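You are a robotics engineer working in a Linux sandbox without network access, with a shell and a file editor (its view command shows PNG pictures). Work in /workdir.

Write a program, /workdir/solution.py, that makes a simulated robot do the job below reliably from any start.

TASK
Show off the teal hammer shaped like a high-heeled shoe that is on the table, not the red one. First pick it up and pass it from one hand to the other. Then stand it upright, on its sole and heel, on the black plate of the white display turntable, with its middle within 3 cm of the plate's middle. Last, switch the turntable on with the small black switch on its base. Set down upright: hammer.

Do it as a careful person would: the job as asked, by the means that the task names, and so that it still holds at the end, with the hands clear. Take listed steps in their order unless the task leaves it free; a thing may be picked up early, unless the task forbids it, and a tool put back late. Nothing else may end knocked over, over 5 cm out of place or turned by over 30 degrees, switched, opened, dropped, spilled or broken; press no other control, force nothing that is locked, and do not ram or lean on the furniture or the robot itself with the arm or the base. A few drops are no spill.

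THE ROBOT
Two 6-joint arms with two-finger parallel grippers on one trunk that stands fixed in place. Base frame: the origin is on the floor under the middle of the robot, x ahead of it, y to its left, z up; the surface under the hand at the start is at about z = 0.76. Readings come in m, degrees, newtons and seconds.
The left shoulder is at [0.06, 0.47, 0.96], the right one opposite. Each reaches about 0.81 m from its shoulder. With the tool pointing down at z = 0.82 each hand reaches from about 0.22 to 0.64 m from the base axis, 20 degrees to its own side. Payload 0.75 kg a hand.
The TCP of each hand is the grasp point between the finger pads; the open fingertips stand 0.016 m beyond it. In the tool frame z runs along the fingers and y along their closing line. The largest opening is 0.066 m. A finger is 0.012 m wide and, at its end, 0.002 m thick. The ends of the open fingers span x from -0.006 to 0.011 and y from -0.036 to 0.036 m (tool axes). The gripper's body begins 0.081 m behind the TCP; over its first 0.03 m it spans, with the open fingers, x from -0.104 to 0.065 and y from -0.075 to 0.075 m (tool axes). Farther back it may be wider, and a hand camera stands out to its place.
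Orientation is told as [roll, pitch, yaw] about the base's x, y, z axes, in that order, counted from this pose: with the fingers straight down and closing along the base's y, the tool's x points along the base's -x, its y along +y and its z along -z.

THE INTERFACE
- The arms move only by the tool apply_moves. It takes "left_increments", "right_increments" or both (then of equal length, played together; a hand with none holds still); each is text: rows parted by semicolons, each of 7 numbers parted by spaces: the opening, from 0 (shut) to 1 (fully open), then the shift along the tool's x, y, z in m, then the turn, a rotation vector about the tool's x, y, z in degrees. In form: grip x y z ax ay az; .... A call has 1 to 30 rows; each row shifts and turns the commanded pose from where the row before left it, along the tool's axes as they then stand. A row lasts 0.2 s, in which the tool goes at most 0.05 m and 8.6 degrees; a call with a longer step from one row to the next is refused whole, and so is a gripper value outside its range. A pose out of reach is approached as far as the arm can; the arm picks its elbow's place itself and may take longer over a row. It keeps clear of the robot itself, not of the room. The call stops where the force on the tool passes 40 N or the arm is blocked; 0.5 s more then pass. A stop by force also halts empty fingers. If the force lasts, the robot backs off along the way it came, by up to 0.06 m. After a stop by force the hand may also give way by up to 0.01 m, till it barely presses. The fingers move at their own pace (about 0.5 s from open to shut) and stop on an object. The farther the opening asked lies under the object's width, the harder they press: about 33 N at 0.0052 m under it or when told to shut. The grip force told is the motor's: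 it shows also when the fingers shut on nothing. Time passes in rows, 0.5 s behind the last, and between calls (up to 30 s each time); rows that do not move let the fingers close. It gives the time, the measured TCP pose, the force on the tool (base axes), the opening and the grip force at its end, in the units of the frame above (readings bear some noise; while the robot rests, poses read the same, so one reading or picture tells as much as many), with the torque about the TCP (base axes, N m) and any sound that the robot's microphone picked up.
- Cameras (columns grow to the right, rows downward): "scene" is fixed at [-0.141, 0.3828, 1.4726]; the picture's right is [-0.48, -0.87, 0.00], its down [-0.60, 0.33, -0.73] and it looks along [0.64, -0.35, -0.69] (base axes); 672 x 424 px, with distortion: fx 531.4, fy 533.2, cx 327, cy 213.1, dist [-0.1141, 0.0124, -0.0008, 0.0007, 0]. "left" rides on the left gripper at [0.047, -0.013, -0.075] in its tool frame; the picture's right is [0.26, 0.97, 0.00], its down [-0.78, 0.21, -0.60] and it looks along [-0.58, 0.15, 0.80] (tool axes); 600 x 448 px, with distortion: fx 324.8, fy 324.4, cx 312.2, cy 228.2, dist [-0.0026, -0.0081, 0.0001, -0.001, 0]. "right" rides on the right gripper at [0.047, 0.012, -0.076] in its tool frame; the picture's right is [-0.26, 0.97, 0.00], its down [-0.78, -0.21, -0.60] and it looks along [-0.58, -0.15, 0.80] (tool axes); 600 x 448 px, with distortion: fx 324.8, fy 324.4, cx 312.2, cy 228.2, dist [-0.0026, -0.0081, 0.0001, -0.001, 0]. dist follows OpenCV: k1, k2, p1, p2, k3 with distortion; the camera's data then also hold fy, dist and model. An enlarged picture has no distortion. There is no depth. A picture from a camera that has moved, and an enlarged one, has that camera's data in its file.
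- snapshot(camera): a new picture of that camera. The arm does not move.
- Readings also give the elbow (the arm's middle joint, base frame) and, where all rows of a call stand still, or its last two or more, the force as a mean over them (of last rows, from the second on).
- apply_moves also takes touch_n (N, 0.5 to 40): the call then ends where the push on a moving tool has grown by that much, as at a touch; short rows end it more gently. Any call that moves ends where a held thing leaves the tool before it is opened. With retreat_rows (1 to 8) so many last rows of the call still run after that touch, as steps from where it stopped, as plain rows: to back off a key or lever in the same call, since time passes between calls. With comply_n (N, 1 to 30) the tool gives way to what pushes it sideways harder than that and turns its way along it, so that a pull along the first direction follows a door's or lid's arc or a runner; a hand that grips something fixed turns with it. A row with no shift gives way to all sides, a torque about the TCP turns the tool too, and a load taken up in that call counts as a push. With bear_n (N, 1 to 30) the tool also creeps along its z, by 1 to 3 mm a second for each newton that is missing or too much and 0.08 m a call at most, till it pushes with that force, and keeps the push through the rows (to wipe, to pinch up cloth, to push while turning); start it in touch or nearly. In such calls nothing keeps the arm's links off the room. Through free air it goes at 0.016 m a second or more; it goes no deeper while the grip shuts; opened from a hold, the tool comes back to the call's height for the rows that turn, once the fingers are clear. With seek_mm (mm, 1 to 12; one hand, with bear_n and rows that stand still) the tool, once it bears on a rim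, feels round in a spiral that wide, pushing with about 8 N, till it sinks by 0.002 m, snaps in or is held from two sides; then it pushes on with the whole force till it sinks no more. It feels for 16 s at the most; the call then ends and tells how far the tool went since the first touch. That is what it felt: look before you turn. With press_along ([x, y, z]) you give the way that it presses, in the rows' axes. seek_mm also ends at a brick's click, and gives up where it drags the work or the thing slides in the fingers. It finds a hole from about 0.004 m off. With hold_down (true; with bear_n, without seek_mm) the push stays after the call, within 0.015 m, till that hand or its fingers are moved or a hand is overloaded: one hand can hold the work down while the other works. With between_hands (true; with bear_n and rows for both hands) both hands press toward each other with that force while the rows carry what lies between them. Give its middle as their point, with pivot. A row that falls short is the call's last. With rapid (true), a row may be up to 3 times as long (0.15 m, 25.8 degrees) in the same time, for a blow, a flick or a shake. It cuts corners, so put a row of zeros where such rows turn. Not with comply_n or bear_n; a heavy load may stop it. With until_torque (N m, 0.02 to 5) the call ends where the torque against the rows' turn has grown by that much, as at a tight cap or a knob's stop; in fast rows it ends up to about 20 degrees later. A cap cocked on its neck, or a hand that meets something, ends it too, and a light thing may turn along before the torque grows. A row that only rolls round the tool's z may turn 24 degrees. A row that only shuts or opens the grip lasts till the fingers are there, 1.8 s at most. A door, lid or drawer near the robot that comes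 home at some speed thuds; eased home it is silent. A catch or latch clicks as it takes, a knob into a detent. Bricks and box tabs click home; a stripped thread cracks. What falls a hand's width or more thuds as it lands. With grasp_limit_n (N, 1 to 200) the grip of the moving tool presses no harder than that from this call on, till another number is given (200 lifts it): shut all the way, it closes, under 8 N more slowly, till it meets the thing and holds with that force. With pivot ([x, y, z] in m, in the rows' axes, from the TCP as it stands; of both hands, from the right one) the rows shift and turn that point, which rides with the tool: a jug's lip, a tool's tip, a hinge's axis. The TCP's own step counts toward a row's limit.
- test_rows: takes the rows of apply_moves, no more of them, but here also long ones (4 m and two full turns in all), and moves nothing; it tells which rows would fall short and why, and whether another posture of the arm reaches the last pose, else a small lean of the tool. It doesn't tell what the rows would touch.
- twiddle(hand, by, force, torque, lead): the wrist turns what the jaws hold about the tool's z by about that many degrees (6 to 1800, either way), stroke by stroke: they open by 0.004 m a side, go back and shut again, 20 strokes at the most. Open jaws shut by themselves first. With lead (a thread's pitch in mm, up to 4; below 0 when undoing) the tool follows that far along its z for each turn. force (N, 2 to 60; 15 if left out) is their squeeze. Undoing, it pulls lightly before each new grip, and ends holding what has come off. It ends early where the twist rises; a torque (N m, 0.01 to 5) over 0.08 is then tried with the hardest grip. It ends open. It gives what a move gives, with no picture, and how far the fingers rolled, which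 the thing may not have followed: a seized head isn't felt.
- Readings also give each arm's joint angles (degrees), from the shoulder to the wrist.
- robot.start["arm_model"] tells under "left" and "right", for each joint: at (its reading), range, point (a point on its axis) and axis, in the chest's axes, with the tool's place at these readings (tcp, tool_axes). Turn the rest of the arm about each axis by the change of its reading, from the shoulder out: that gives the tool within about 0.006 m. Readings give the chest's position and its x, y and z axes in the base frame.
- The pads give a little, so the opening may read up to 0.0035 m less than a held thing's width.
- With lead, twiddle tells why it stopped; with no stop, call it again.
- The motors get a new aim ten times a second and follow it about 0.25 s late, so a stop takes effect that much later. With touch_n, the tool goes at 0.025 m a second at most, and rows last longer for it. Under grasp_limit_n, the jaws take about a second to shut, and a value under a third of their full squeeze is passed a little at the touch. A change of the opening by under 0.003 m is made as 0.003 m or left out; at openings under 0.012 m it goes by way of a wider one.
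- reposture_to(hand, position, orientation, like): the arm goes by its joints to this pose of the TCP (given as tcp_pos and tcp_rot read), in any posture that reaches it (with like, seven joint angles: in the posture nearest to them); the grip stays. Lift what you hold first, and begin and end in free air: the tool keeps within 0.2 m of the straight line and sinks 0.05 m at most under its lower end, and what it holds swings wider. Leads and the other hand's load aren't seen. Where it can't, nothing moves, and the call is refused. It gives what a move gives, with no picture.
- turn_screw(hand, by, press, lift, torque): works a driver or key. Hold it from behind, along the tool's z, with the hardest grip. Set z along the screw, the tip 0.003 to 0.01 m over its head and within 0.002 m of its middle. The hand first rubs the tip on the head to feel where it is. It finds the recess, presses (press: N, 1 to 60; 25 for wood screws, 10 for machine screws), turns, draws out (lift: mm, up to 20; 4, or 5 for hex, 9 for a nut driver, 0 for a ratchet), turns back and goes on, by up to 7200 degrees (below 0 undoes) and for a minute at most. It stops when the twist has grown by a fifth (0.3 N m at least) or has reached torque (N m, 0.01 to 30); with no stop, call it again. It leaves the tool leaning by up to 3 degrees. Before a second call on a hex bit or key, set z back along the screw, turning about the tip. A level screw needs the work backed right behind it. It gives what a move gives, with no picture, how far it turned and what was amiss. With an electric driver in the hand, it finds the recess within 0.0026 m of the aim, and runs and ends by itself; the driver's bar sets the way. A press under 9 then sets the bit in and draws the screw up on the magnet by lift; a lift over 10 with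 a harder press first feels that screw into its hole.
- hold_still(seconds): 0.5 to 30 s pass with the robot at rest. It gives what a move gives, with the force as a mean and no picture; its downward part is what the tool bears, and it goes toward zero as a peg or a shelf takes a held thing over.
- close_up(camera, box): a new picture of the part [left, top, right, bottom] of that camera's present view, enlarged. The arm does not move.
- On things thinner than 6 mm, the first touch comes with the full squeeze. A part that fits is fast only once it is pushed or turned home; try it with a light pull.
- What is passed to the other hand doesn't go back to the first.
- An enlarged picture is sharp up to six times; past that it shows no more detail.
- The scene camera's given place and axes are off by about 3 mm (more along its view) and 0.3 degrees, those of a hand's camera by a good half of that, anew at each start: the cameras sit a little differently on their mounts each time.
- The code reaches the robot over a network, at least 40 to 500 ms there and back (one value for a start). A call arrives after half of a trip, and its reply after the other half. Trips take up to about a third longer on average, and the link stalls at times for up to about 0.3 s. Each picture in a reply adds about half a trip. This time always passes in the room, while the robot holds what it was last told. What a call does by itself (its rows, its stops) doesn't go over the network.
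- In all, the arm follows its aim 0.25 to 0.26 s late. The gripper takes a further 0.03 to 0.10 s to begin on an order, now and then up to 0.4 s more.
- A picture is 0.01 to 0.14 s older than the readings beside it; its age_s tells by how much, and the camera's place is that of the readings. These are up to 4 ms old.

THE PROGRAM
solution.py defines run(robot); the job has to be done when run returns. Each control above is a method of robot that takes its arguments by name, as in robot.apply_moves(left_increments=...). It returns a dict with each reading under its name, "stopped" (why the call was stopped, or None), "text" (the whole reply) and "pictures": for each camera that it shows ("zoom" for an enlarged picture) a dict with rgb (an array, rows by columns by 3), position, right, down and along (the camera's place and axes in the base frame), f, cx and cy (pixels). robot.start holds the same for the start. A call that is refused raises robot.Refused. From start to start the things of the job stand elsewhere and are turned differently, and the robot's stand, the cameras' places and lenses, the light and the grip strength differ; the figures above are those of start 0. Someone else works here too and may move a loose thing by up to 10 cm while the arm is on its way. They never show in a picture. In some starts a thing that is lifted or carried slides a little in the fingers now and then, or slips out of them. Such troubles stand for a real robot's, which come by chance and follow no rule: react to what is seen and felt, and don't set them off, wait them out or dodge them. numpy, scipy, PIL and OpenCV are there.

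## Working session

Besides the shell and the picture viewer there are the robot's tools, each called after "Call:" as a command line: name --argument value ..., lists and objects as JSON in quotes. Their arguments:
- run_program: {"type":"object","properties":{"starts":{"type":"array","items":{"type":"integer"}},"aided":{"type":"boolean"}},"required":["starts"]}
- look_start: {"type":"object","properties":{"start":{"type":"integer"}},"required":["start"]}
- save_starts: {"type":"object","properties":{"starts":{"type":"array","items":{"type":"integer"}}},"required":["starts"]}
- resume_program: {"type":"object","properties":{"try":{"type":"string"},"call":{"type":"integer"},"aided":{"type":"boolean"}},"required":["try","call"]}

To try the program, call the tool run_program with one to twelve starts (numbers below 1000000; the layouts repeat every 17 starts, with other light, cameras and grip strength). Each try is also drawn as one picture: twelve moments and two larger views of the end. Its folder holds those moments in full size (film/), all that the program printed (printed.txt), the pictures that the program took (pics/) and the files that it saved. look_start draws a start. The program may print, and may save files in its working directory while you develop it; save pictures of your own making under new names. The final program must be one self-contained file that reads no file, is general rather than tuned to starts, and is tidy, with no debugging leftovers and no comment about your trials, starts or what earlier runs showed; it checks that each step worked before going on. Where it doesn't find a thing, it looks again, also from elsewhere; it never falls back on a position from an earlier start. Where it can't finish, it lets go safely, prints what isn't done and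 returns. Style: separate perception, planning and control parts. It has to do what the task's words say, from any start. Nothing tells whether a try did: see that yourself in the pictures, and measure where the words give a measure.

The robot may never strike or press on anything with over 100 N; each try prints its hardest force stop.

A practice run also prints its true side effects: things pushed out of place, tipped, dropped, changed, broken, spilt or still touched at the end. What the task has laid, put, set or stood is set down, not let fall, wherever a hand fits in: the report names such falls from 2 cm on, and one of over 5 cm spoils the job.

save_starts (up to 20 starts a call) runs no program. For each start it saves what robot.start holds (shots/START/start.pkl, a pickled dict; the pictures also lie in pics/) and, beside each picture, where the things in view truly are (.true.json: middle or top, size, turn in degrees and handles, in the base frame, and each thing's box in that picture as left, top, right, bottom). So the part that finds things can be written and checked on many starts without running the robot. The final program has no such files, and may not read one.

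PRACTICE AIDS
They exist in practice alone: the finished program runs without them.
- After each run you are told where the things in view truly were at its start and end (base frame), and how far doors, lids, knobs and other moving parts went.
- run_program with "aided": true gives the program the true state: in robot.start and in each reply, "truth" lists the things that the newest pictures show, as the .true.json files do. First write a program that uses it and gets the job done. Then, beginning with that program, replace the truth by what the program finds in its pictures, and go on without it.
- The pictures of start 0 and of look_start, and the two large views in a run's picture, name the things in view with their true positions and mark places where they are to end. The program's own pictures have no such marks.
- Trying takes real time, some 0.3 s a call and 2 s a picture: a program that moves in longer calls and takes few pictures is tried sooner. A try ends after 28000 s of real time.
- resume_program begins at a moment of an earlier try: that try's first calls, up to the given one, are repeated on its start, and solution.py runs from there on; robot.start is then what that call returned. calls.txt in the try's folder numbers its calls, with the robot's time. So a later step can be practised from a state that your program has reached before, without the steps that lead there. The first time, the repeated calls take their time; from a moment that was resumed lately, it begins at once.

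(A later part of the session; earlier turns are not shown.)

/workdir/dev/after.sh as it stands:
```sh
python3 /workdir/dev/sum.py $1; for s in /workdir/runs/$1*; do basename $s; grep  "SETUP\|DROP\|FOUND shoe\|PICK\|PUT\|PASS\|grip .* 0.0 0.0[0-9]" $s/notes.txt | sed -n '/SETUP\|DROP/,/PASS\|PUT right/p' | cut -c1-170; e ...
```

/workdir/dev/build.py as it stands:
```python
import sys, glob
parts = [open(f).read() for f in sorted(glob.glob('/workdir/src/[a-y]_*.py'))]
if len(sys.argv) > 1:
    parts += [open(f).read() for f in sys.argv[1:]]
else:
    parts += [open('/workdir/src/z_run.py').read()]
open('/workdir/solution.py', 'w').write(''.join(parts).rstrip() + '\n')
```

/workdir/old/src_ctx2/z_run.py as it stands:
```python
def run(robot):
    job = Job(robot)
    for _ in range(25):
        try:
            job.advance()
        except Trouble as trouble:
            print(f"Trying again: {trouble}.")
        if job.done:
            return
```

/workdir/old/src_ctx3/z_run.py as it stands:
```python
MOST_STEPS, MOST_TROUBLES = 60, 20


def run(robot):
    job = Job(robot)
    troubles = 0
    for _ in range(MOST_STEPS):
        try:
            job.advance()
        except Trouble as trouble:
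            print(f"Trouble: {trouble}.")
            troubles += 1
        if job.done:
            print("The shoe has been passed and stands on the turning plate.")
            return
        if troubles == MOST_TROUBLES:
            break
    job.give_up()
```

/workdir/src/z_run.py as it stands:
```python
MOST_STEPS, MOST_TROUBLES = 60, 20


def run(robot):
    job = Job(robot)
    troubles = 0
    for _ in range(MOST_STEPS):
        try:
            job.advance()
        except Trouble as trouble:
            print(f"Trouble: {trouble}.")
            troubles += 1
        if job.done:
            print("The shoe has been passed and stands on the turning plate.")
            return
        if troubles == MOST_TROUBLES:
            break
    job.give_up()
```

Call:
run_program --starts '[1,2,4,6,7,13]' --aided true

```text
start 1: the program ran to its end; ended at 240 s after 194 calls; force stops 0; side effects: hammer shelf was dropped, not set down; picture: runs/020_start1/film.png
truly, at the start (base frame, m): shoe hammer middle [0.474, 0.321, 0.798], turned 0.0 degrees; turntable top top [0.47, 0.05, 0.801], turned 180.0 degrees; turntable switch middle [0.375, 0.051, 0.784], turned to -10.0 degrees (shut -10.0, open 10.0); turntable plate middle [0.47, 0.05, 0.797], turned to 0.0 degrees (shut 0.0, open 360.0); display turntable middle [0.45, 0.05, 0.776], turned 180.0 degrees; shoe hammer middle [0.435, -0.293, 0.798], turned 0.0 degrees
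truly, at the end (base frame, m): shoe hammer middle [0.484, 0.142, 0.819], turned 81.0 degrees; turntable top top [0.47, 0.05, 0.801], turned -180.0 degrees; turntable switch middle [0.375, 0.051, 0.784], turned to -10.0 degrees (shut -10.0, open 10.0); shoe hammer middle [0.435, -0.293, 0.798], turned 0.0 degrees; stock box lid middle [0.4, -0.476, 0.815], turned -89.0 degrees; stock box middle [0.4, -0.476, 0.79], turned -89.0 degrees; turntable plate middle [0.47, 0.05, 0.797], turned to 0.1 degrees (shut 0.0, open 360.0); display turntable middle [0.45, 0.05, 0.776], turned 180.0 degrees
truly, parts that move: turntable switch turns from -10 (shut) to 10 (open) degrees: -10 at the start, -10 to -10 on the way, -10 at the end; turntable plate turns from 0 (shut) to 360 (open) degrees: 0 at the start, -2 to 0.1 on the way, 0.1 at the end
Trouble: the left hand can't take the shoe as it lies.
Trouble: the left hand can't take the shoe as it lies.
Trouble: the left hand can't take the shoe as it lies.
Trouble: the left hand can't take the shoe as it lies.
Trouble: the left hand can't take the shoe as it lies.
Trouble: the left hand can't take the shoe as it lies.
Trouble: the left hand can't take the shoe as it lies.
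Trouble: the left hand can't take the shoe as it lies.
Trouble: the left hand can't take the shoe as it lies.
Trouble: the left hand can't take the shoe as it lies.
Trouble: the left hand can't take the shoe as it lies.
Trouble: the left hand can't take the shoe as it lies.
Trouble: the left hand can't take the shoe as it lies.
Trouble: the left hand can't take the shoe as it lies.
Trouble: the shoe isn't seen where it was.
Trouble: the left hand can't take the shoe as it lies.
Not done: passing the shoe from hand to hand, standing it on the plate, switching the turntable on.

start 2: the program ran to its end; ended at 100 s after 98 calls; force stops 0; side effects: none; picture: runs/020_start2/film.png
truly, at the start (base frame, m): shoe hammer middle [0.399, 0.331, 0.798], turned 0.0 degrees; turntable top top [0.47, 0.15, 0.801], turned 180.0 degrees; turntable switch middle [0.375, 0.151, 0.784], turned to -10.0 degrees (shut -10.0, open 10.0); shoe hammer middle [0.487, -0.11, 0.798], turned 0.0 degrees; turntable plate middle [0.47, 0.15, 0.797], turned to 0.0 degrees (shut 0.0, open 360.0); display turntable middle [0.45, 0.15, 0.776], turned 180.0 degrees; stock box lid middle [0.4, -0.376, 0.815], turned -89.0 degrees; stock box middle [0.4, -0.376, 0.79], turned -89.0 degrees
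truly, at the end (base frame, m): shoe hammer middle [0.463, 0.137, 0.839], turned -114.0 degrees; turntable top top [0.47, 0.15, 0.801], turned 17.0 degrees; turntable switch middle [0.375, 0.151, 0.784], turned to 10.0 degrees (shut -10.0, open 10.0); stock box lid middle [0.4, -0.376, 0.815], turned -89.0 degrees; stock box middle [0.4, -0.376, 0.79], turned -89.0 degrees; turntable plate middle [0.47, 0.15, 0.797], turned to 198.0 degrees (shut 0.0, open 360.0); shoe hammer middle [0.487, -0.11, 0.798], turned 0.0 degrees; display turntable middle [0.45, 0.151, 0.776], turned 179.0 degrees
truly, parts that move: turntable switch turns from -10 (shut) to 10 (open) degrees: -10 at the start, -10 to 10 on the way, 10 at the end; turntable plate turns from 0 (shut) to 360 (open) degrees: 0 at the start, 0 to 198 on the way, 198 at the end
done

start 4: the program ran to its end; ended at 195 s after 176 calls; force stops 0; side effects: hammer shelf tipped; picture: runs/020_start4/film.png
truly, at the start (base frame, m): shoe hammer middle [0.509, 0.363, 0.798], turned 0.0 degrees; turntable top top [0.47, 0.05, 0.801], turned 180.0 degrees; turntable switch middle [0.375, 0.051, 0.784], turned to -10.0 degrees (shut -10.0, open 10.0); turntable plate middle [0.47, 0.05, 0.797], turned to 0.0 degrees (shut 0.0, open 360.0); display turntable middle [0.45, 0.05, 0.776], turned 180.0 degrees; shoe hammer middle [0.488, -0.21, 0.798], turned 0.0 degrees
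truly, at the end (base frame, m): shoe hammer middle [0.408, 0.168, 0.771], turned 63.0 degrees; turntable top top [0.47, 0.05, 0.801], turned -173.0 degrees; turntable switch middle [0.375, 0.051, 0.784], turned to -10.0 degrees (shut -10.0, open 10.0); stock box lid middle [0.4, -0.476, 0.815], turned -89.0 degrees; shoe hammer middle [0.488, -0.21, 0.798], turned 0.0 degrees; stock box middle [0.4, -0.476, 0.79], turned -89.0 degrees; turntable plate middle [0.47, 0.05, 0.797], turned to 6.8 degrees (shut 0.0, open 360.0); display turntable middle [0.45, 0.05, 0.776], turned 180.0 degrees
truly, parts that move: turntable switch turns from -10 (shut) to 10 (open) degrees: -10 at the start, -10 to -10 on the way, -10 at the end; turntable plate turns from 0 (shut) to 360 (open) degrees: 0 at the start, -0.2 to 6.8 on the way, 6.8 at the end
Trouble: the left hand can't take the shoe as it lies.
Trouble: the left hand can't take the shoe as it lies.
Trouble: the left hand can't take the shoe as it lies.
Trouble: the left hand can't take the shoe as it lies.
Trouble: the left hand can't take the shoe as it lies.
Trouble: the left hand can't take the shoe as it lies.
Trouble: the left hand can't take the shoe as it lies.
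Trouble: the left hand can't take the shoe as it lies.
Trouble: the left hand can't take the shoe as it lies.
Trouble: the shoe isn't seen where it was.
Trouble: the shoe isn't seen where it was.
Trouble: the left hand can't take the shoe as it lies.
Trouble: the left hand can't take the shoe as it lies.
Trouble: the left hand can't take the shoe as it lies.
Trouble: the left hand can't take the shoe as it lies.
Trouble: the left hand can't take the shoe as it lies.
Not done: passing the shoe from hand to hand, standing it on the plate, switching the turntable on.

start 6: the program ran to its end; ended at 146 s after 106 calls; force stops 0; side effects: none; picture: runs/020_start6/film.png
truly, at the start (base frame, m): shoe hammer middle [0.394, 0.372, 0.798], turned 0.0 degrees; turntable top top [0.47, 0.05, 0.801], turned 180.0 degrees; turntable switch middle [0.375, 0.051, 0.784], turned to -10.0 degrees (shut -10.0, open 10.0); turntable plate middle [0.47, 0.05, 0.797], turned to 0.0 degrees (shut 0.0, open 360.0); display turntable middle [0.45, 0.05, 0.776], turned 180.0 degrees; shoe hammer middle [0.326, -0.21, 0.798], turned 0.0 degrees; stock box lid middle [0.52, 0.745, 0.815], turned -98.0 degrees
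truly, at the end (base frame, m): shoe hammer middle [0.485, 0.05, 0.839], turned 3.0 degrees; turntable top top [0.47, 0.05, 0.801], turned 103.0 degrees; turntable switch middle [0.375, 0.05, 0.784], turned to 10.0 degrees (shut -10.0, open 10.0); shoe hammer middle [0.326, -0.21, 0.798], turned 0.0 degrees; stock box lid middle [0.4, -0.476, 0.815], turned -89.0 degrees; stock box middle [0.4, -0.476, 0.79], turned -89.0 degrees; turntable plate middle [0.47, 0.05, 0.797], turned to 283.6 degrees (shut 0.0, open 360.0); display turntable middle [0.45, 0.05, 0.776], turned 180.0 degrees
truly, parts that move: turntable switch turns from -10 (shut) to 10 (open) degrees: -10 at the start, -10 to 10 on the way, 10 at the end; turntable plate turns from 0 (shut) to 360 (open) degrees: 0 at the start, 0 to 283.6 on the way, 283.6 at the end
done

start 7: the program ran to its end; ended at 131 s after 99 calls; force stops 0; side effects: none; picture: runs/020_start7/film.png
truly, at the start (base frame, m): shoe hammer middle [0.503, 0.266, 0.798], turned 0.0 degrees; turntable top top [0.52, 0.05, 0.801], turned 180.0 degrees; turntable switch middle [0.425, 0.051, 0.784], turned to -10.0 degrees (shut -10.0, open 10.0); turntable plate middle [0.52, 0.05, 0.797], turned to 0.0 degrees (shut 0.0, open 360.0); display turntable middle [0.5, 0.05, 0.776], turned 180.0 degrees; shoe hammer middle [0.485, -0.277, 0.798], turned 0.0 degrees
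truly, at the end (base frame, m): shoe hammer middle [0.533, 0.047, 0.839], turned -15.0 degrees; turntable top top [0.519, 0.05, 0.801], turned 97.0 degrees; turntable switch middle [0.424, 0.051, 0.784], turned to 10.0 degrees (shut -10.0, open 10.0); shoe hammer middle [0.485, -0.277, 0.798], turned 0.0 degrees; stock box lid middle [0.45, -0.476, 0.815], turned -89.0 degrees; stock box middle [0.45, -0.476, 0.79], turned -89.0 degrees; turntable plate middle [0.519, 0.05, 0.797], turned to 278.2 degrees (shut 0.0, open 360.0); display turntable middle [0.499, 0.051, 0.776], turned 179.0 degrees
truly, parts that move: turntable switch turns from -10 (shut) to 10 (open) degrees: -10 at the start, -10 to 10 on the way, 10 at the end; turntable plate turns from 0 (shut) to 360 (open) degrees: 0 at the start, 0 to 278.2 on the way, 278.2 at the end
done

start 13: the program ran to its end; ended at 181 s after 138 calls; force stops 0; side effects: none; picture: runs/020_start13/film.png
truly, at the start (base frame, m): shoe hammer middle [0.481, 0.278, 0.798], turned 0.0 degrees; turntable top top [0.47, 0.05, 0.801], turned 180.0 degrees; turntable switch middle [0.375, 0.051, 0.784], turned to -10.0 degrees (shut -10.0, open 10.0); turntable plate middle [0.47, 0.05, 0.797], turned to 0.0 degrees (shut 0.0, open 360.0); display turntable middle [0.45, 0.05, 0.776], turned 180.0 degrees; shoe hammer middle [0.435, -0.239, 0.798], turned 0.0 degrees
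truly, at the end (base frame, m): shoe hammer middle [0.479, 0.038, 0.839], turned -48.0 degrees; turntable top top [0.47, 0.051, 0.801], turned 58.0 degrees; turntable switch middle [0.375, 0.051, 0.784], turned to 10.0 degrees (shut -10.0, open 10.0); shoe hammer middle [0.435, -0.239, 0.798], turned 0.0 degrees; stock box lid middle [0.4, -0.476, 0.815], turned -89.0 degrees; stock box middle [0.4, -0.476, 0.79], turned -89.0 degrees; turntable plate middle [0.47, 0.051, 0.797], turned to 238.8 degrees (shut 0.0, open 360.0); display turntable middle [0.45, 0.051, 0.776], turned 179.0 degrees
truly, parts that move: turntable switch turns from -10 (shut) to 10 (open) degrees: -10 at the start, -10 to 10 on the way, 10 at the end; turntable plate turns from 0 (shut) to 360 (open) degrees: 0 at the start, 0 to 238.8 on the way, 238.8 at the end
done
```

```bash
cd /workdir && sed -i 's#/SETUP\\|DROP/,$p#/SETUP\\|DROP/,/PASS\\|PUT right/p#' dev/after.sh; bash dev/after.sh 020
```

```text
020_start1 7:PICK-l 29:!the left hand can't take the shoe as it lies! 37:!the left hand can't take the shoe as it lies! 45:!the left hand can't take the shoe as it lies! 51:!the left hand can't take the shoe as it lies! 65:!the left hand can't take the shoe as it lies! 73:!the left hand can't take the shoe as it lies! 81:!the left hand can't take the shoe as it lies! 95:!the left hand can't take the shoe as it lies! 109:!the left hand can't take the shoe as it lies! 124:!the left hand can't take the shoe as it lies! 138:!the left hand can't take the shoe as it lies! 152:!the left hand can't take the shoe as it lies! 166:!the left hand can't take the shoe as it lies! 174:!the left hand can't take the shoe as it lies! 182:PICK-l 184:(shoe 0.13) 184:!the shoe isn't seen where it was! 194:!the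 left hand can't take the shoe as it lies! 194:END
020_start13 7:PICK-l 28:PICK-l 42:PUT-l 64:PICK-l 80:PASS 98:PUT-r 121:SWITCH 138:END
020_start2 7:PICK-l 29:PICK-l 41:PASS 58:PUT-r 81:SWITCH 98:END
020_start4 7:PICK-l 29:!the left hand can't take the shoe as it lies! 38:!the left hand can't take the shoe as it lies! 47:!the left hand can't take the shoe as it lies! 56:!the left hand can't take the shoe as it lies! 64:!the left hand can't take the shoe as it lies! 72:!the left hand can't take the shoe as it lies! 81:!the left hand can't take the shoe as it lies! 90:!the left hand can't take the shoe as it lies! 99:!the left hand can't take the shoe as it lies! 107:PICK-l 114:(shoe 0.37) 114:!the shoe isn't seen where it was! 127:PICK-l 130:(shoe 0.49) 130:!the shoe isn't seen where it was! 142:!the left hand can't take the shoe as it lies! 150:!the left hand can't take the shoe as it lies! 158:!the left hand can't take the shoe as it lies! 167:!the left hand can't take the shoe as it lies! 176:!the left hand can't take the shoe as it lies! 176:END
020_start6 7:PICK-l 29:PICK-l 43:PASS 64:PUT-r 88:SWITCH 106:END
020_start7 7:PICK-l 29:PICK-l 41:PASS 60:PUT-r 82:SWITCH 99:END
020_start1
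 18  19.9 DROP 0.05673966691279858 0.836734693877551
 29  33.1 FOUND shoe ('[0.4029 0.1172 0.7616] [ 15.1  12.7 131.5]', [0.4045, 0.1303, 0.7973]) TRUE [0.484, 0.142, 0.819] yaw 81.0 tilt 18
 37  42.2 FOUND shoe ('[0.4625 0.1328 0.7622] [ 1.9 17.8 79.3]', [0.466, 0.1446, 0.7982]) TRUE [0.484, 0.142, 0.819] yaw 81.0 tilt 18
 45  51.9 FOUND shoe ('[0.4631 0.1326 0.7629] [ 1.9 17.8 79.3]', [0.4667, 0.1443, 0.799]) TRUE [0.484, 0.142, 0.819] yaw 81.0 tilt 18
 51  61.8 FOUND shoe ('[0.4643 0.1328 0.7646] [ 2.6 17.5 79.2]', [0.4683, 0.1443, 0.8007]) TRUE [0.484, 0.142, 0.819] yaw 81.0 tilt 18
 60  67.3 FOUND shoe None TRUE [0.484, 0.142, 0.819] yaw 81.0 tilt 18
 65  75.4 FOUND shoe ('[0.4626 0.1331 0.7623] [ 2.  17.6 79.2]', [0.4662, 0.1448, 0.7983]) TRUE [0.484, 0.142, 0.819] yaw 81.0 tilt 18
 73  85.2 FOUND shoe ('[0.376  0.0949 0.7626] [ 21.4   3.9 158.1]', [0.3783, 0.1089, 0.7979]) TRUE [0.484, 0.142, 0.819] yaw 81.0 tilt 18
 81  95.1 FOUND shoe ('[0.463  0.1324 0.763 ] [ 2.1 17.9 79.3]', [0.4666, 0.1443, 0.799]) TRUE [0.484, 0.142, 0.819] yaw 81.0 tilt 18
 90 104.9 FOUND shoe None TRUE [0.484, 0.142, 0.819] yaw 81.0 tilt 18
 95 112.5 FOUND shoe ('[0.4637 0.1333 0.7639] [ 2.8 17.4 78.9]', [0.4679, 0.1447, 0.8]) TRUE [0.484, 0.142, 0.819] yaw 81.0 tilt 18
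104 122.1 FOUND shoe None TRUE [0.484, 0.142, 0.819] yaw 81.0 tilt 18
109 129.8 FOUND shoe ('[0.4632 0.1327 0.7629] [ 2.  17.7 79.4]', [0.4667, 0.1444, 0.7989]) TRUE [0.484, 0.142, 0.819] yaw 81.0 tilt 18
119 139.3 FOUND shoe None TRUE [0.484, 0.142, 0.819] yaw 81.0 tilt 18
124 149.1 FOUND shoe ('[0.4631 0.1326 0.7628] [ 1.9 17.8 79.5]', [0.4666, 0.1445, 0.7988]) TRUE [0.484, 0.142, 0.819] yaw 81.0 tilt 18
133 158.2 FOUND shoe None TRUE [0.484, 0.142, 0.819] yaw 81.0 tilt 18
138 165.9 FOUND shoe ('[0.4629 0.1327 0.7629] [ 2.1 17.8 79.1]', [0.4666, 0.1444, 0.7989]) TRUE [0.484, 0.142, 0.819] yaw 81.0 tilt 18
147 175.6 FOUND shoe None TRUE [0.484, 0.142, 0.819] yaw 81.0 tilt 18
152 182.8 FOUND shoe ('[0.4644 0.1332 0.7644] [ 2.5 17.2 78.9]', [0.4683, 0.1445, 0.8005]) TRUE [0.484, 0.142, 0.819] yaw 81.0 tilt 18
161 192.2 FOUND shoe None TRUE [0.484, 0.142, 0.819] yaw 81.0 tilt 18
166 200.0 FOUND shoe ('[0.463  0.133  0.7629] [ 2.1 17.6 79.2]', [0.4667, 0.1446, 0.799]) TRUE [0.484, 0.142, 0.819] yaw 81.0 tilt 18
174 209.2 FOUND shoe ('[0.463  0.1328 0.7629] [ 2.1 17.7 79.3]', [0.4666, 0.1445, 0.7989]) TRUE [0.484, 0.142, 0.819] yaw 81.0 tilt 18
182 218.6 FOUND shoe ('[0.4117 0.0946 0.803 ] [ 19.8   3.8 148. ]', [0.4159, 0.1071, 0.8387]) TRUE [0.484, 0.142, 0.819] yaw 81.0 tilt 18
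182 218.6 PICK left [-0.0362  0.      0.0409] [  0. -22. 180.] 0.066
194 235.4 FOUND shoe ('[0.4634 0.1325 0.7631] [ 1.8 17.8 79.6]', [0.4668, 0.1443, 0.7991]) TRUE [0.484, 0.142, 0.819] yaw 81.0 tilt 18

020_start13
 19  20.7 DROP 0.10733418666334066 0.5714285714285714
 28  33.0 FOUND shoe ('[0.4513 0.1781 0.7792] [-85.9  -7.4  59. ]', [0.419, 0.1979, 0.7819]) TRUE [0.419, 0.199, 0.782] yaw 60.0 tilt 86
 28  33.0 PICK left [-0.0253 -0.0075  0.0409] [-72.8 -42.3 155.3] 0.032
 39  56.1   grip left 0.0 0.0057
 42  58.4 PUT left [0.4186 0.27   0.7652] [-15.   0. -50.]
 64  94.0 FOUND shoe ('[0.4211 0.2672 0.7591] [  0.    0.  -49.8]', [0.4215, 0.2667, 0.7972]) TRUE [0.422, 0.269, 0.798] yaw -50.0 tilt 0
 64  94.0 PICK left [-0.031   0.      0.0383] [ 0. 30.  0.] 0.066
 77 108.3   grip left 0.0 0.0232
 80 110.7 PASS 1.0 [0.4682 0.062  0.8401] [ 0.  0. 80.] [-0.0611  0.      0.0624] [  0. -36.   0.]

020_start2
 18  18.6 DROP 0.04147720745793839 0.8163265306122448
 29  30.3 FOUND shoe ('[0.4679 0.1914 0.799 ] [-0.  -0.  41.6]', [0.4684, 0.1918, 0.837]) TRUE [0.467, 0.195, 0.839] yaw 42.0 tilt 0
 29  30.3 PICK left [-0.031   0.      0.0383] [ 0. 30.  0.] 0.066
 38  41.3   grip left 0.0 0.0233
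 41  43.0 PASS 0.58 [0.4785 0.156  0.8389] [ 0.  0. 50.] [-0.0607  0.      0.0631] [  0. -42.   0.]

020_start4
 18  19.6 DROP 0.0743470822183119 0.7959183673469387
 29  34.2 FOUND shoe ('[0.4523 0.1381 0.8033] [167.6  13.9  15.3]', [0.4465, 0.1281, 0.7671]) TRUE [0.408, 0.168, 0.771] yaw 63.0 tilt 162
 38  40.1 FOUND shoe ('[0.4156 0.182  0.8035] [-177.6   18.2   63. ]', [0.409, 0.1727, 0.7672]) TRUE [0.408, 0.168, 0.771] yaw 63.0 tilt 162
 47  48.0 FOUND shoe ('[0.4511 0.1405 0.8034] [168.1  13.9  17.1]', [0.4454, 0.1306, 0.7671]) TRUE [0.408, 0.168, 0.771] yaw 63.0 tilt 162
 56  55.9 FOUND shoe ('[0.4517 0.1395 0.8034] [167.9  13.9  16.3]', [0.4459, 0.1295, 0.7671]) TRUE [0.408, 0.168, 0.771] yaw 63.0 tilt 162
 64  64.0 FOUND shoe ('[0.3972 0.188  0.8043] [-176.9   17.8   72.2]', [0.3919, 0.1782, 0.768]) TRUE [0.408, 0.168, 0.771] yaw 63.0 tilt 162
 72  70.7 FOUND shoe ('[0.452  0.1386 0.8035] [167.2  13.8  15.4]', [0.4463, 0.1284, 0.7673]) TRUE [0.408, 0.168, 0.771] yaw 63.0 tilt 162
 81  77.6 FOUND shoe ('[0.4521 0.1391 0.8032] [167.8  14.5  15.7]', [0.446, 0.129, 0.767]) TRUE [0.408, 0.168, 0.771] yaw 63.0 tilt 162
 90  85.8 FOUND shoe ('[0.4507 0.1413 0.8033] [167.6  14.   17.8]', [0.4452, 0.131, 0.7671]) TRUE [0.408, 0.168, 0.771] yaw 63.0 tilt 162
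 99  94.2 FOUND shoe ('[0.4521 0.1392 0.8034] [167.7  14.1  16. ]', [0.4463, 0.1291, 0.7672]) TRUE [0.408, 0.168, 0.771] yaw 63.0 tilt 162
107 102.2 FOUND shoe ('[0.4514 0.141  0.8036] [169.2  14.1  17.5]', [0.4456, 0.1317, 0.7672]) TRUE [0.408, 0.168, 0.771] yaw 63.0 tilt 162
107 102.2 PICK left [-0.0683 -0.0053  0.016 ] [-180.    55.    97.5] 0.032
127 137.9 FOUND shoe ('[0.4591 0.1541 0.8039] [169.1  14.1  20.7]', [0.4538, 0.1444, 0.7675]) TRUE [0.408, 0.168, 0.771] yaw 63.0 tilt 162
127 137.9 PICK left [-0.0683 -0.0053  0.016 ] [-180.    55.    97.5] 0.032
142 164.0 FOUND shoe ('[0.4649 0.1445 0.8037] [168.4  12.3  15.9]', [0.46, 0.1351, 0.7672]) TRUE [0.408, 0.168, 0.771] yaw 63.0 tilt 162
150 170.4 FOUND shoe ('[0.4646 0.1468 0.8035] [168.2  13.8  17.2]', [0.4591, 0.1369, 0.7671]) TRUE [0.408, 0.168, 0.771] yaw 63.0 tilt 162
158 176.7 FOUND shoe ('[0.3958 0.1883 0.8042] [-176.6   17.6   73.3]', [0.3905, 0.1786, 0.7678]) TRUE [0.408, 0.168, 0.771] yaw 63.0 tilt 162
167 183.4 FOUND shoe ('[0.4641 0.1465 0.8037] [168.   12.9  17.7]', [0.4592, 0.1367, 0.7673]) TRUE [0.408, 0.168, 0.771] yaw 63.0 tilt 162
176 191.2 FOUND shoe ('[0.4649 0.1462 0.8036] [167.9  13.5  16.7]', [0.4595, 0.1362, 0.7673]) TRUE [0.408, 0.168, 0.771] yaw 63.0 tilt 162

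020_start6
 18  25.2 DROP 0.04668516364603933 0.8979591836734693
 29  41.4 FOUND shoe ('[0.4567 0.1058 0.8001] [-0.   0.1 72.2]', [0.4569, 0.1065, 0.8381]) TRUE [0.46, 0.103, 0.839] yaw 73.0 tilt 0
 29  41.4 PICK left [-0.031   0.      0.0383] [ 0. 30.  0.] 0.066
 40  59.4   grip left 0.0 0.0234
 43  61.6 PASS 1.0 [0.4671 0.0664 0.8401] [ 0.  0. 80.] [-0.0611  0.      0.0624] [  0. -36.   0.]

020_start7
 18  22.0 DROP 0.07140209185484206 0.7551020408163265
 29  37.7 FOUND shoe ('[0.4862 0.1166 0.8017] [ 0.   0.  60.3]', [0.4865, 0.1172, 0.8398]) TRUE [0.488, 0.114, 0.839] yaw 61.0 tilt 0
 29  37.7 PICK left [-0.031   0.      0.0383] [ 0. 30.  0.] 0.066
 38  52.8   grip left 0.0 0.023
 41  55.1 PASS 0.49 [0.4787 0.065  0.8417] [ 0.  0. 80.] [-0.0607  0.      0.0631] [  0. -42.   0.]
```

```bash
cd /workdir && python3 dev/build.py src/z_run.py dev/tail.py; grep -l "has left" runs/*/notes.txt runs/*/printed.txt 2>/dev/null; for d in runs/007_start3 runs/012_start3; do ls $d | head -5; tail -n 30 $d/calls.txt | cut -c1-150 | head -5; done
```

```text
calls.txt
film
film.png
log.pkl
notes.txt
245 199.5 s snapshot
246 201.7 s apply_moves
247 202.7 s apply_moves
248 203.4 s apply_moves
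249 204.2 s apply_moves
calls.txt
film
film.png
log.pkl
notes.txt
45 41.7 s snapshot
46 41.9 s snapshot
47 42.1 s close_up
48 43.1 s apply_moves
49 44.4 s apply_moves
```

Call:
run_program --starts '[200,201,202,203,204,205,206,207,208,209,210,211]' --aided true

```text
start 200: the program ran to its end; ended at 88 s after 77 calls; force stops 0; side effects: none; picture: runs/021_start200/film.png
truly, at the start (base frame, m): shoe hammer middle [0.481, 0.278, 0.798], turned 0.0 degrees; turntable top top [0.47, 0.05, 0.801], turned 180.0 degrees; turntable switch middle [0.375, 0.051, 0.784], turned to -10.0 degrees (shut -10.0, open 10.0); turntable plate middle [0.47, 0.05, 0.797], turned to 0.0 degrees (shut 0.0, open 360.0); display turntable middle [0.45, 0.05, 0.776], turned 180.0 degrees; shoe hammer middle [0.435, -0.239, 0.798], turned 0.0 degrees; stock box lid middle [0.52, 0.745, 0.815], turned -98.0 degrees
truly, at the end (base frame, m): shoe hammer middle [0.481, 0.044, 0.839], turned -40.0 degrees; turntable top top [0.471, 0.05, 0.801], turned 61.0 degrees; turntable switch middle [0.376, 0.05, 0.784], turned to 10.0 degrees (shut -10.0, open 10.0); shoe hammer middle [0.435, -0.239, 0.798], turned 0.0 degrees; stock box lid middle [0.4, -0.476, 0.815], turned -89.0 degrees; stock box middle [0.4, -0.476, 0.79], turned -89.0 degrees; turntable plate middle [0.471, 0.05, 0.797], turned to 241.1 degrees (shut 0.0, open 360.0); display turntable middle [0.451, 0.05, 0.776], turned 180.0 degrees
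truly, parts that move: turntable switch turns from -10 (shut) to 10 (open) degrees: -10 at the start, -10 to 10 on the way, 10 at the end; turntable plate turns from 0 (shut) to 360 (open) degrees: 0 at the start, 0 to 241.1 on the way, 241.1 at the end
The shoe has been passed and stands on the turning plate.

start 201: the program ran to its end; ended at 83 s after 76 calls; force stops 0; side effects: none; picture: runs/021_start201/film.png
truly, at the start (base frame, m): shoe hammer middle [0.482, 0.227, 0.798], turned 0.0 degrees; turntable top top [0.47, 0.1, 0.801], turned 180.0 degrees; turntable switch middle [0.375, 0.101, 0.784], turned to -10.0 degrees (shut -10.0, open 10.0); shoe hammer middle [0.435, -0.198, 0.798], turned 0.0 degrees; turntable plate middle [0.47, 0.1, 0.797], turned to 0.0 degrees (shut 0.0, open 360.0); display turntable middle [0.45, 0.1, 0.776], turned 180.0 degrees
truly, at the end (base frame, m): shoe hammer middle [0.472, 0.088, 0.839], turned -68.0 degrees; turntable top top [0.47, 0.1, 0.801], turned 42.0 degrees; turntable switch middle [0.375, 0.101, 0.784], turned to 10.0 degrees (shut -10.0, open 10.0); stock box lid middle [0.4, -0.426, 0.815], turned -89.0 degrees; shoe hammer middle [0.435, -0.198, 0.798], turned 0.0 degrees; stock box middle [0.4, -0.426, 0.79], turned -89.0 degrees; turntable plate middle [0.47, 0.1, 0.797], turned to 222.8 degrees (shut 0.0, open 360.0); display turntable middle [0.45, 0.101, 0.776], turned 180.0 degrees
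truly, parts that move: turntable switch turns from -10 (shut) to 10 (open) degrees: -10 at the start, -10 to 10 on the way, 10 at the end; turntable plate turns from 0 (shut) to 360 (open) degrees: 0 at the start, -0.2 to 222.8 on the way, 222.8 at the end
The shoe has been passed and stands on the turning plate.

start 202: the program ran to its end; ended at 107 s after 83 calls; force stops 0; side effects: none; picture: runs/021_start202/film.png
truly, at the start (base frame, m): shoe hammer middle [0.437, 0.18, 0.798], turned 0.0 degrees; turntable top top [0.47, 0.05, 0.801], turned 180.0 degrees; turntable switch middle [0.375, 0.051, 0.784], turned to -10.0 degrees (shut -10.0, open 10.0); shoe hammer middle [0.435, -0.166, 0.798], turned 0.0 degrees; turntable plate middle [0.47, 0.05, 0.797], turned to 0.0 degrees (shut 0.0, open 360.0); display turntable middle [0.45, 0.05, 0.776], turned 180.0 degrees; stock box lid middle [0.4, -0.476, 0.815], turned -89.0 degrees
truly, at the end (base frame, m): shoe hammer middle [0.485, 0.05, 0.839], turned 2.0 degrees; turntable top top [0.47, 0.051, 0.801], turned 101.0 degrees; turntable switch middle [0.375, 0.051, 0.784], turned to 10.0 degrees (shut -10.0, open 10.0); stock box lid middle [0.4, -0.476, 0.815], turned -89.0 degrees; shoe hammer middle [0.435, -0.166, 0.798], turned 0.0 degrees; stock box middle [0.4, -0.476, 0.79], turned -89.0 degrees; turntable plate middle [0.47, 0.051, 0.797], turned to 281.9 degrees (shut 0.0, open 360.0); display turntable middle [0.45, 0.051, 0.776], turned 179.0 degrees
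truly, parts that move: turntable switch turns from -10 (shut) to 10 (open) degrees: -10 at the start, -10 to 10 on the way, 10 at the end; turntable plate turns from 0 (shut) to 360 (open) degrees: 0 at the start, -0.2 to 281.9 on the way, 281.9 at the end
The shoe has been passed and stands on the turning plate.

start 203: the program ran to its end; ended at 111 s after 88 calls; force stops 0; side effects: none; picture: runs/021_start203/film.png
truly, at the start (base frame, m): shoe hammer middle [0.347, 0.387, 0.798], turned 0.0 degrees; turntable top top [0.47, 0.05, 0.801], turned 180.0 degrees; turntable switch middle [0.375, 0.051, 0.784], turned to -10.0 degrees (shut -10.0, open 10.0); turntable plate middle [0.47, 0.05, 0.797], turned to 0.0 degrees (shut 0.0, open 360.0); display turntable middle [0.45, 0.05, 0.776], turned 180.0 degrees; shoe hammer middle [0.435, -0.177, 0.798], turned 0.0 degrees; stock box lid middle [0.52, 0.745, 0.815], turned -98.0 degrees; stock box middle [0.52, 0.745, 0.79], turned -98.0 degrees; order pad middle [0.32, 0.776, 0.766], turned -86.0 degrees
truly, at the end (base frame, m): shoe hammer middle [0.483, 0.043, 0.839], turned -28.0 degrees; turntable top top [0.47, 0.051, 0.801], turned 71.0 degrees; turntable switch middle [0.375, 0.051, 0.784], turned to 10.0 degrees (shut -10.0, open 10.0); shoe hammer middle [0.435, -0.177, 0.798], turned 0.0 degrees; stock box lid middle [0.4, -0.476, 0.815], turned -89.0 degrees; stock box middle [0.4, -0.476, 0.79], turned -89.0 degrees; turntable plate middle [0.47, 0.051, 0.797], turned to 251.7 degrees (shut 0.0, open 360.0); display turntable middle [0.45, 0.051, 0.776], turned 179.0 degrees
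truly, parts that move: turntable switch turns from -10 (shut) to 10 (open) degrees: -10 at the start, -10 to 10 on the way, 10 at the end; turntable plate turns from 0 (shut) to 360 (open) degrees: 0 at the start, -0.4 to 251.7 on the way, 251.7 at the end
Trouble: the shoe isn't seen where it was.
The shoe has been passed and stands on the turning plate.

start 204: the program ran to its end; ended at 87 s after 77 calls; force stops 0; side effects: none; picture: runs/021_start204/film.png
truly, at the start (base frame, m): shoe hammer middle [0.384, 0.336, 0.798], turned 0.0 degrees; turntable top top [0.47, 0.1, 0.801], turned 180.0 degrees; turntable switch middle [0.375, 0.101, 0.784], turned to -10.0 degrees (shut -10.0, open 10.0); turntable plate middle [0.47, 0.1, 0.797], turned to 0.0 degrees (shut 0.0, open 360.0); display turntable middle [0.45, 0.1, 0.776], turned 180.0 degrees; shoe hammer middle [0.435, -0.24, 0.798], turned 0.0 degrees; stock box lid middle [0.52, 0.795, 0.815], turned -98.0 degrees
truly, at the end (base frame, m): shoe hammer middle [0.475, 0.086, 0.839], turned -65.0 degrees; turntable top top [0.469, 0.101, 0.801], turned 47.0 degrees; turntable switch middle [0.374, 0.102, 0.784], turned to 10.0 degrees (shut -10.0, open 10.0); stock box lid middle [0.4, -0.426, 0.815], turned -89.0 degrees; shoe hammer middle [0.435, -0.24, 0.798], turned 0.0 degrees; stock box middle [0.4, -0.426, 0.79], turned -89.0 degrees; turntable plate middle [0.469, 0.101, 0.797], turned to 227.4 degrees (shut 0.0, open 360.0); display turntable middle [0.449, 0.101, 0.776], turned 179.0 degrees
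truly, parts that move: turntable switch turns from -10 (shut) to 10 (open) degrees: -10 at the start, -10 to 10 on the way, 10 at the end; turntable plate turns from 0 (shut) to 360 (open) degrees: 0 at the start, 0 to 227.4 on the way, 227.4 at the end
The shoe has been passed and stands on the turning plate.

start 205: the program ran to its end; ended at 114 s after 87 calls; force stops 0; side effects: none; picture: runs/021_start205/film.png
truly, at the start (base frame, m): shoe hammer middle [0.474, 0.321, 0.798], turned 0.0 degrees; turntable top top [0.47, 0.05, 0.801], turned 180.0 degrees; turntable switch middle [0.375, 0.051, 0.784], turned to -10.0 degrees (shut -10.0, open 10.0); turntable plate middle [0.47, 0.05, 0.797], turned to 0.0 degrees (shut 0.0, open 360.0); display turntable middle [0.45, 0.05, 0.776], turned 180.0 degrees; shoe hammer middle [0.435, -0.293, 0.798], turned 0.0 degrees
truly, at the end (base frame, m): shoe hammer middle [0.48, 0.042, 0.839], turned -21.0 degrees; turntable top top [0.469, 0.051, 0.801], turned 71.0 degrees; turntable switch middle [0.374, 0.052, 0.784], turned to 10.0 degrees (shut -10.0, open 10.0); shoe hammer middle [0.435, -0.293, 0.798], turned 0.0 degrees; stock box lid middle [0.4, -0.476, 0.815], turned -89.0 degrees; stock box middle [0.4, -0.476, 0.79], turned -89.0 degrees; turntable plate middle [0.469, 0.051, 0.797], turned to 251.4 degrees (shut 0.0, open 360.0); display turntable middle [0.449, 0.051, 0.776], turned 179.0 degrees
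truly, parts that move: turntable switch turns from -10 (shut) to 10 (open) degrees: -10 at the start, -10 to 10 on the way, 10 at the end; turntable plate turns from 0 (shut) to 360 (open) degrees: 0 at the start, 0 to 251.4 on the way, 251.4 at the end
Trouble: the shoe isn't seen where it was.
The shoe has been passed and stands on the turning plate.

start 206: the program ran to its end; ended at 81 s after 78 calls; force stops 0; side effects: none; picture: runs/021_start206/film.png
truly, at the start (base frame, m): shoe hammer middle [0.399, 0.331, 0.798], turned 0.0 degrees; turntable top top [0.47, 0.15, 0.801], turned 180.0 degrees; turntable switch middle [0.375, 0.151, 0.784], turned to -10.0 degrees (shut -10.0, open 10.0); shoe hammer middle [0.487, -0.11, 0.798], turned 0.0 degrees; turntable plate middle [0.47, 0.15, 0.797], turned to 0.0 degrees (shut 0.0, open 360.0); display turntable middle [0.45, 0.15, 0.776], turned 180.0 degrees; stock box lid middle [0.4, -0.376, 0.815], turned -89.0 degrees; stock box middle [0.4, -0.376, 0.79], turned -89.0 degrees
truly, at the end (base frame, m): shoe hammer middle [0.465, 0.137, 0.839], turned -111.0 degrees; turntable top top [0.471, 0.15, 0.801], turned 20.0 degrees; turntable switch middle [0.376, 0.149, 0.784], turned to 10.0 degrees (shut -10.0, open 10.0); stock box lid middle [0.4, -0.376, 0.815], turned -89.0 degrees; stock box middle [0.4, -0.376, 0.79], turned -89.0 degrees; turntable plate middle [0.471, 0.15, 0.797], turned to 200.0 degrees (shut 0.0, open 360.0); shoe hammer middle [0.487, -0.11, 0.798], turned 0.0 degrees; display turntable middle [0.451, 0.15, 0.776], turned -180.0 degrees
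truly, parts that move: turntable switch turns from -10 (shut) to 10 (open) degrees: -10 at the start, -10 to 10 on the way, 10 at the end; turntable plate turns from 0 (shut) to 360 (open) degrees: 0 at the start, 0 to 200 on the way, 200 at the end
The shoe has been passed and stands on the turning plate.

start 207: the program ran to its end; ended at 85 s after 88 calls; force stops 0; side effects: none; picture: runs/021_start207/film.png
truly, at the start (base frame, m): shoe hammer middle [0.48, 0.321, 0.798], turned 0.0 degrees; turntable top top [0.47, 0.1, 0.801], turned 180.0 degrees; turntable switch middle [0.375, 0.101, 0.784], turned to -10.0 degrees (shut -10.0, open 10.0); turntable plate middle [0.47, 0.1, 0.797], turned to 0.0 degrees (shut 0.0, open 360.0); shoe hammer middle [0.435, -0.197, 0.798], turned 0.0 degrees; display turntable middle [0.45, 0.1, 0.776], turned 180.0 degrees; stock box lid middle [0.4, -0.426, 0.815], turned -89.0 degrees; stock box middle [0.4, -0.426, 0.79], turned -89.0 degrees
truly, at the end (base frame, m): shoe hammer middle [0.48, 0.088, 0.839], turned -65.0 degrees; turntable top top [0.47, 0.1, 0.801], turned 55.0 degrees; turntable switch middle [0.375, 0.101, 0.784], turned to 10.0 degrees (shut -10.0, open 10.0); stock box lid middle [0.4, -0.426, 0.815], turned -89.0 degrees; shoe hammer middle [0.435, -0.197, 0.798], turned 0.0 degrees; stock box middle [0.4, -0.426, 0.79], turned -89.0 degrees; turntable plate middle [0.47, 0.1, 0.797], turned to 235.3 degrees (shut 0.0, open 360.0); display turntable middle [0.45, 0.101, 0.776], turned 180.0 degrees
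truly, parts that move: turntable switch turns from -10 (shut) to 10 (open) degrees: -10 at the start, -10 to 10 on the way, 10 at the end; turntable plate turns from 0 (shut) to 360 (open) degrees: 0 at the start, 0 to 235.3 on the way, 235.3 at the end
The shoe has been passed and stands on the turning plate.

start 208: the program ran to its end; ended at 92 s after 78 calls; force stops 0; side effects: none; picture: runs/021_start208/film.png
truly, at the start (base frame, m): shoe hammer middle [0.509, 0.363, 0.798], turned 0.0 degrees; turntable top top [0.47, 0.05, 0.801], turned 180.0 degrees; turntable switch middle [0.375, 0.051, 0.784], turned to -10.0 degrees (shut -10.0, open 10.0); turntable plate middle [0.47, 0.05, 0.797], turned to 0.0 degrees (shut 0.0, open 360.0); display turntable middle [0.45, 0.05, 0.776], turned 180.0 degrees; shoe hammer middle [0.488, -0.21, 0.798], turned 0.0 degrees
truly, at the end (base frame, m): shoe hammer middle [0.484, 0.044, 0.839], turned -32.0 degrees; turntable top top [0.47, 0.051, 0.801], turned 68.0 degrees; turntable switch middle [0.375, 0.051, 0.784], turned to 10.0 degrees (shut -10.0, open 10.0); stock box lid middle [0.4, -0.476, 0.815], turned -89.0 degrees; shoe hammer middle [0.488, -0.21, 0.798], turned 0.0 degrees; stock box middle [0.4, -0.476, 0.79], turned -89.0 degrees; turntable plate middle [0.47, 0.051, 0.797], turned to 248.5 degrees (shut 0.0, open 360.0); display turntable middle [0.45, 0.051, 0.776], turned 179.0 degrees
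truly, parts that move: turntable switch turns from -10 (shut) to 10 (open) degrees: -10 at the start, -10 to 10 on the way, 10 at the end; turntable plate turns from 0 (shut) to 360 (open) degrees: 0 at the start, 0 to 248.5 on the way, 248.5 at the end
The shoe has been passed and stands on the turning plate.

start 209: the program ran to its end; ended at 86 s after 74 calls; force stops 0; side effects: none; picture: runs/021_start209/film.png
truly, at the start (base frame, m): shoe hammer middle [0.391, 0.238, 0.798], turned 0.0 degrees; turntable top top [0.47, 0.1, 0.801], turned 180.0 degrees; turntable switch middle [0.375, 0.101, 0.784], turned to -10.0 degrees (shut -10.0, open 10.0); turntable plate middle [0.47, 0.1, 0.797], turned to 0.0 degrees (shut 0.0, open 360.0); display turntable middle [0.45, 0.1, 0.776], turned 180.0 degrees; shoe hammer middle [0.489, -0.16, 0.798], turned 0.0 degrees
truly, at the end (base frame, m): shoe hammer middle [0.476, 0.087, 0.839], turned -66.0 degrees; turntable top top [0.47, 0.1, 0.801], turned 45.0 degrees; turntable switch middle [0.375, 0.101, 0.784], turned to 10.0 degrees (shut -10.0, open 10.0); stock box lid middle [0.4, -0.426, 0.815], turned -89.0 degrees; stock box middle [0.4, -0.426, 0.79], turned -89.0 degrees; shoe hammer middle [0.489, -0.16, 0.798], turned 0.0 degrees; turntable plate middle [0.47, 0.1, 0.797], turned to 225.1 degrees (shut 0.0, open 360.0); display turntable middle [0.45, 0.101, 0.776], turned 180.0 degrees
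truly, parts that move: turntable switch turns from -10 (shut) to 10 (open) degrees: -10 at the start, -10 to 10 on the way, 10 at the end; turntable plate turns from 0 (shut) to 360 (open) degrees: 0 at the start, 0 to 225.1 on the way, 225.1 at the end
The shoe has been passed and stands on the turning plate.

start 210: the program ran to its end; ended at 86 s after 75 calls; force stops 0; side effects: none; picture: runs/021_start210/film.png
truly, at the start (base frame, m): shoe hammer middle [0.394, 0.372, 0.798], turned 0.0 degrees; turntable top top [0.47, 0.05, 0.801], turned 180.0 degrees; turntable switch middle [0.375, 0.051, 0.784], turned to -10.0 degrees (shut -10.0, open 10.0); turntable plate middle [0.47, 0.05, 0.797], turned to 0.0 degrees (shut 0.0, open 360.0); display turntable middle [0.45, 0.05, 0.776], turned 180.0 degrees; shoe hammer middle [0.326, -0.21, 0.798], turned 0.0 degrees
truly, at the end (base frame, m): shoe hammer middle [0.48, 0.04, 0.839], turned -42.0 degrees; turntable top top [0.47, 0.051, 0.801], turned 59.0 degrees; turntable switch middle [0.375, 0.051, 0.784], turned to 10.0 degrees (shut -10.0, open 10.0); shoe hammer middle [0.326, -0.21, 0.798], turned 0.0 degrees; stock box lid middle [0.4, -0.476, 0.815], turned -89.0 degrees; stock box middle [0.4, -0.476, 0.79], turned -89.0 degrees; turntable plate middle [0.47, 0.051, 0.797], turned to 239.1 degrees (shut 0.0, open 360.0); display turntable middle [0.45, 0.051, 0.776], turned 179.0 degrees
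truly, parts that move: turntable switch turns from -10 (shut) to 10 (open) degrees: -10 at the start, -10 to 10 on the way, 10 at the end; turntable plate turns from 0 (shut) to 360 (open) degrees: 0 at the start, 0 to 239.1 on the way, 239.1 at the end
The shoe has been passed and stands on the turning plate.

start 211: the program ran to its end; ended at 99 s after 93 calls; force stops 0; side effects: none; picture: runs/021_start211/film.png
truly, at the start (base frame, m): shoe hammer middle [0.503, 0.266, 0.798], turned 0.0 degrees; turntable top top [0.52, 0.05, 0.801], turned 180.0 degrees; turntable switch middle [0.425, 0.051, 0.784], turned to -10.0 degrees (shut -10.0, open 10.0); turntable plate middle [0.52, 0.05, 0.797], turned to 0.0 degrees (shut 0.0, open 360.0); display turntable middle [0.5, 0.05, 0.776], turned 180.0 degrees; shoe hammer middle [0.485, -0.277, 0.798], turned 0.0 degrees
truly, at the end (base frame, m): shoe hammer middle [0.529, 0.044, 0.839], turned -47.0 degrees; turntable top top [0.52, 0.051, 0.801], turned 61.0 degrees; turntable switch middle [0.425, 0.052, 0.784], turned to 10.0 degrees (shut -10.0, open 10.0); shoe hammer middle [0.485, -0.277, 0.798], turned 0.0 degrees; stock box lid middle [0.45, -0.476, 0.815], turned -89.0 degrees; stock box middle [0.45, -0.476, 0.79], turned -89.0 degrees; turntable plate middle [0.52, 0.051, 0.797], turned to 241.6 degrees (shut 0.0, open 360.0); display turntable middle [0.5, 0.051, 0.776], turned 179.0 degrees
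truly, parts that move: turntable switch turns from -10 (shut) to 10 (open) degrees: -10 at the start, -10 to 10 on the way, 10 at the end; turntable plate turns from 0 (shut) to 360 (open) degrees: 0 at the start, -2.9 to 241.6 on the way, 241.6 at the end
The shoe has been passed and stands on the turning plate.
```

```bash
cd /workdir && python3 dev/sum.py 021
```

```text
021_start200 7:PICK-l 21:PASS 39:PUT-r 42:(tt 0.00) 60:SWITCH 77:END
021_start201 7:PICK-l 20:PASS 37:PUT-r 59:SWITCH 76:END
021_start202 7:PICK-l 22:PASS 39:PUT-r 66:SWITCH 83:END
021_start203 7:PICK-l 9:(shoe 0.01) 9:!the shoe isn't seen where it was! 17:PICK-l 31:PASS 48:PUT-r 71:SWITCH 88:END
021_start204 7:PICK-l 19:PASS 36:PUT-r 60:SWITCH 77:END
021_start205 7:PICK-l 9:(shoe 0.25) 9:!the shoe isn't seen where it was! 17:PICK-l 29:slidl[1, 0, 6] 29:PASS 46:PUT-r 70:SWITCH 87:END
021_start206 7:PICK-l 22:PASS 39:PUT-r 61:SWITCH 78:END
021_start207 7:PICK-l 22:PASS 39:PUT-r 46:unconfirmed 68:SWITCH 84:unconfirmed 88:END
021_start208 7:PICK-l 19:PASS 37:PUT-r 61:SWITCH 78:END
021_start209 7:PICK-l 19:PASS 35:PUT-r 57:SWITCH 74:END
021_start210 7:PICK-l 19:PASS 36:PUT-r 58:SWITCH 75:END
021_start211 7:PICK-l 23:PASS 42:PUT-r 45:(tt 0.00) 54:unconfirmed 59:(tt 0.00) 74:SWITCH 93:END
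```

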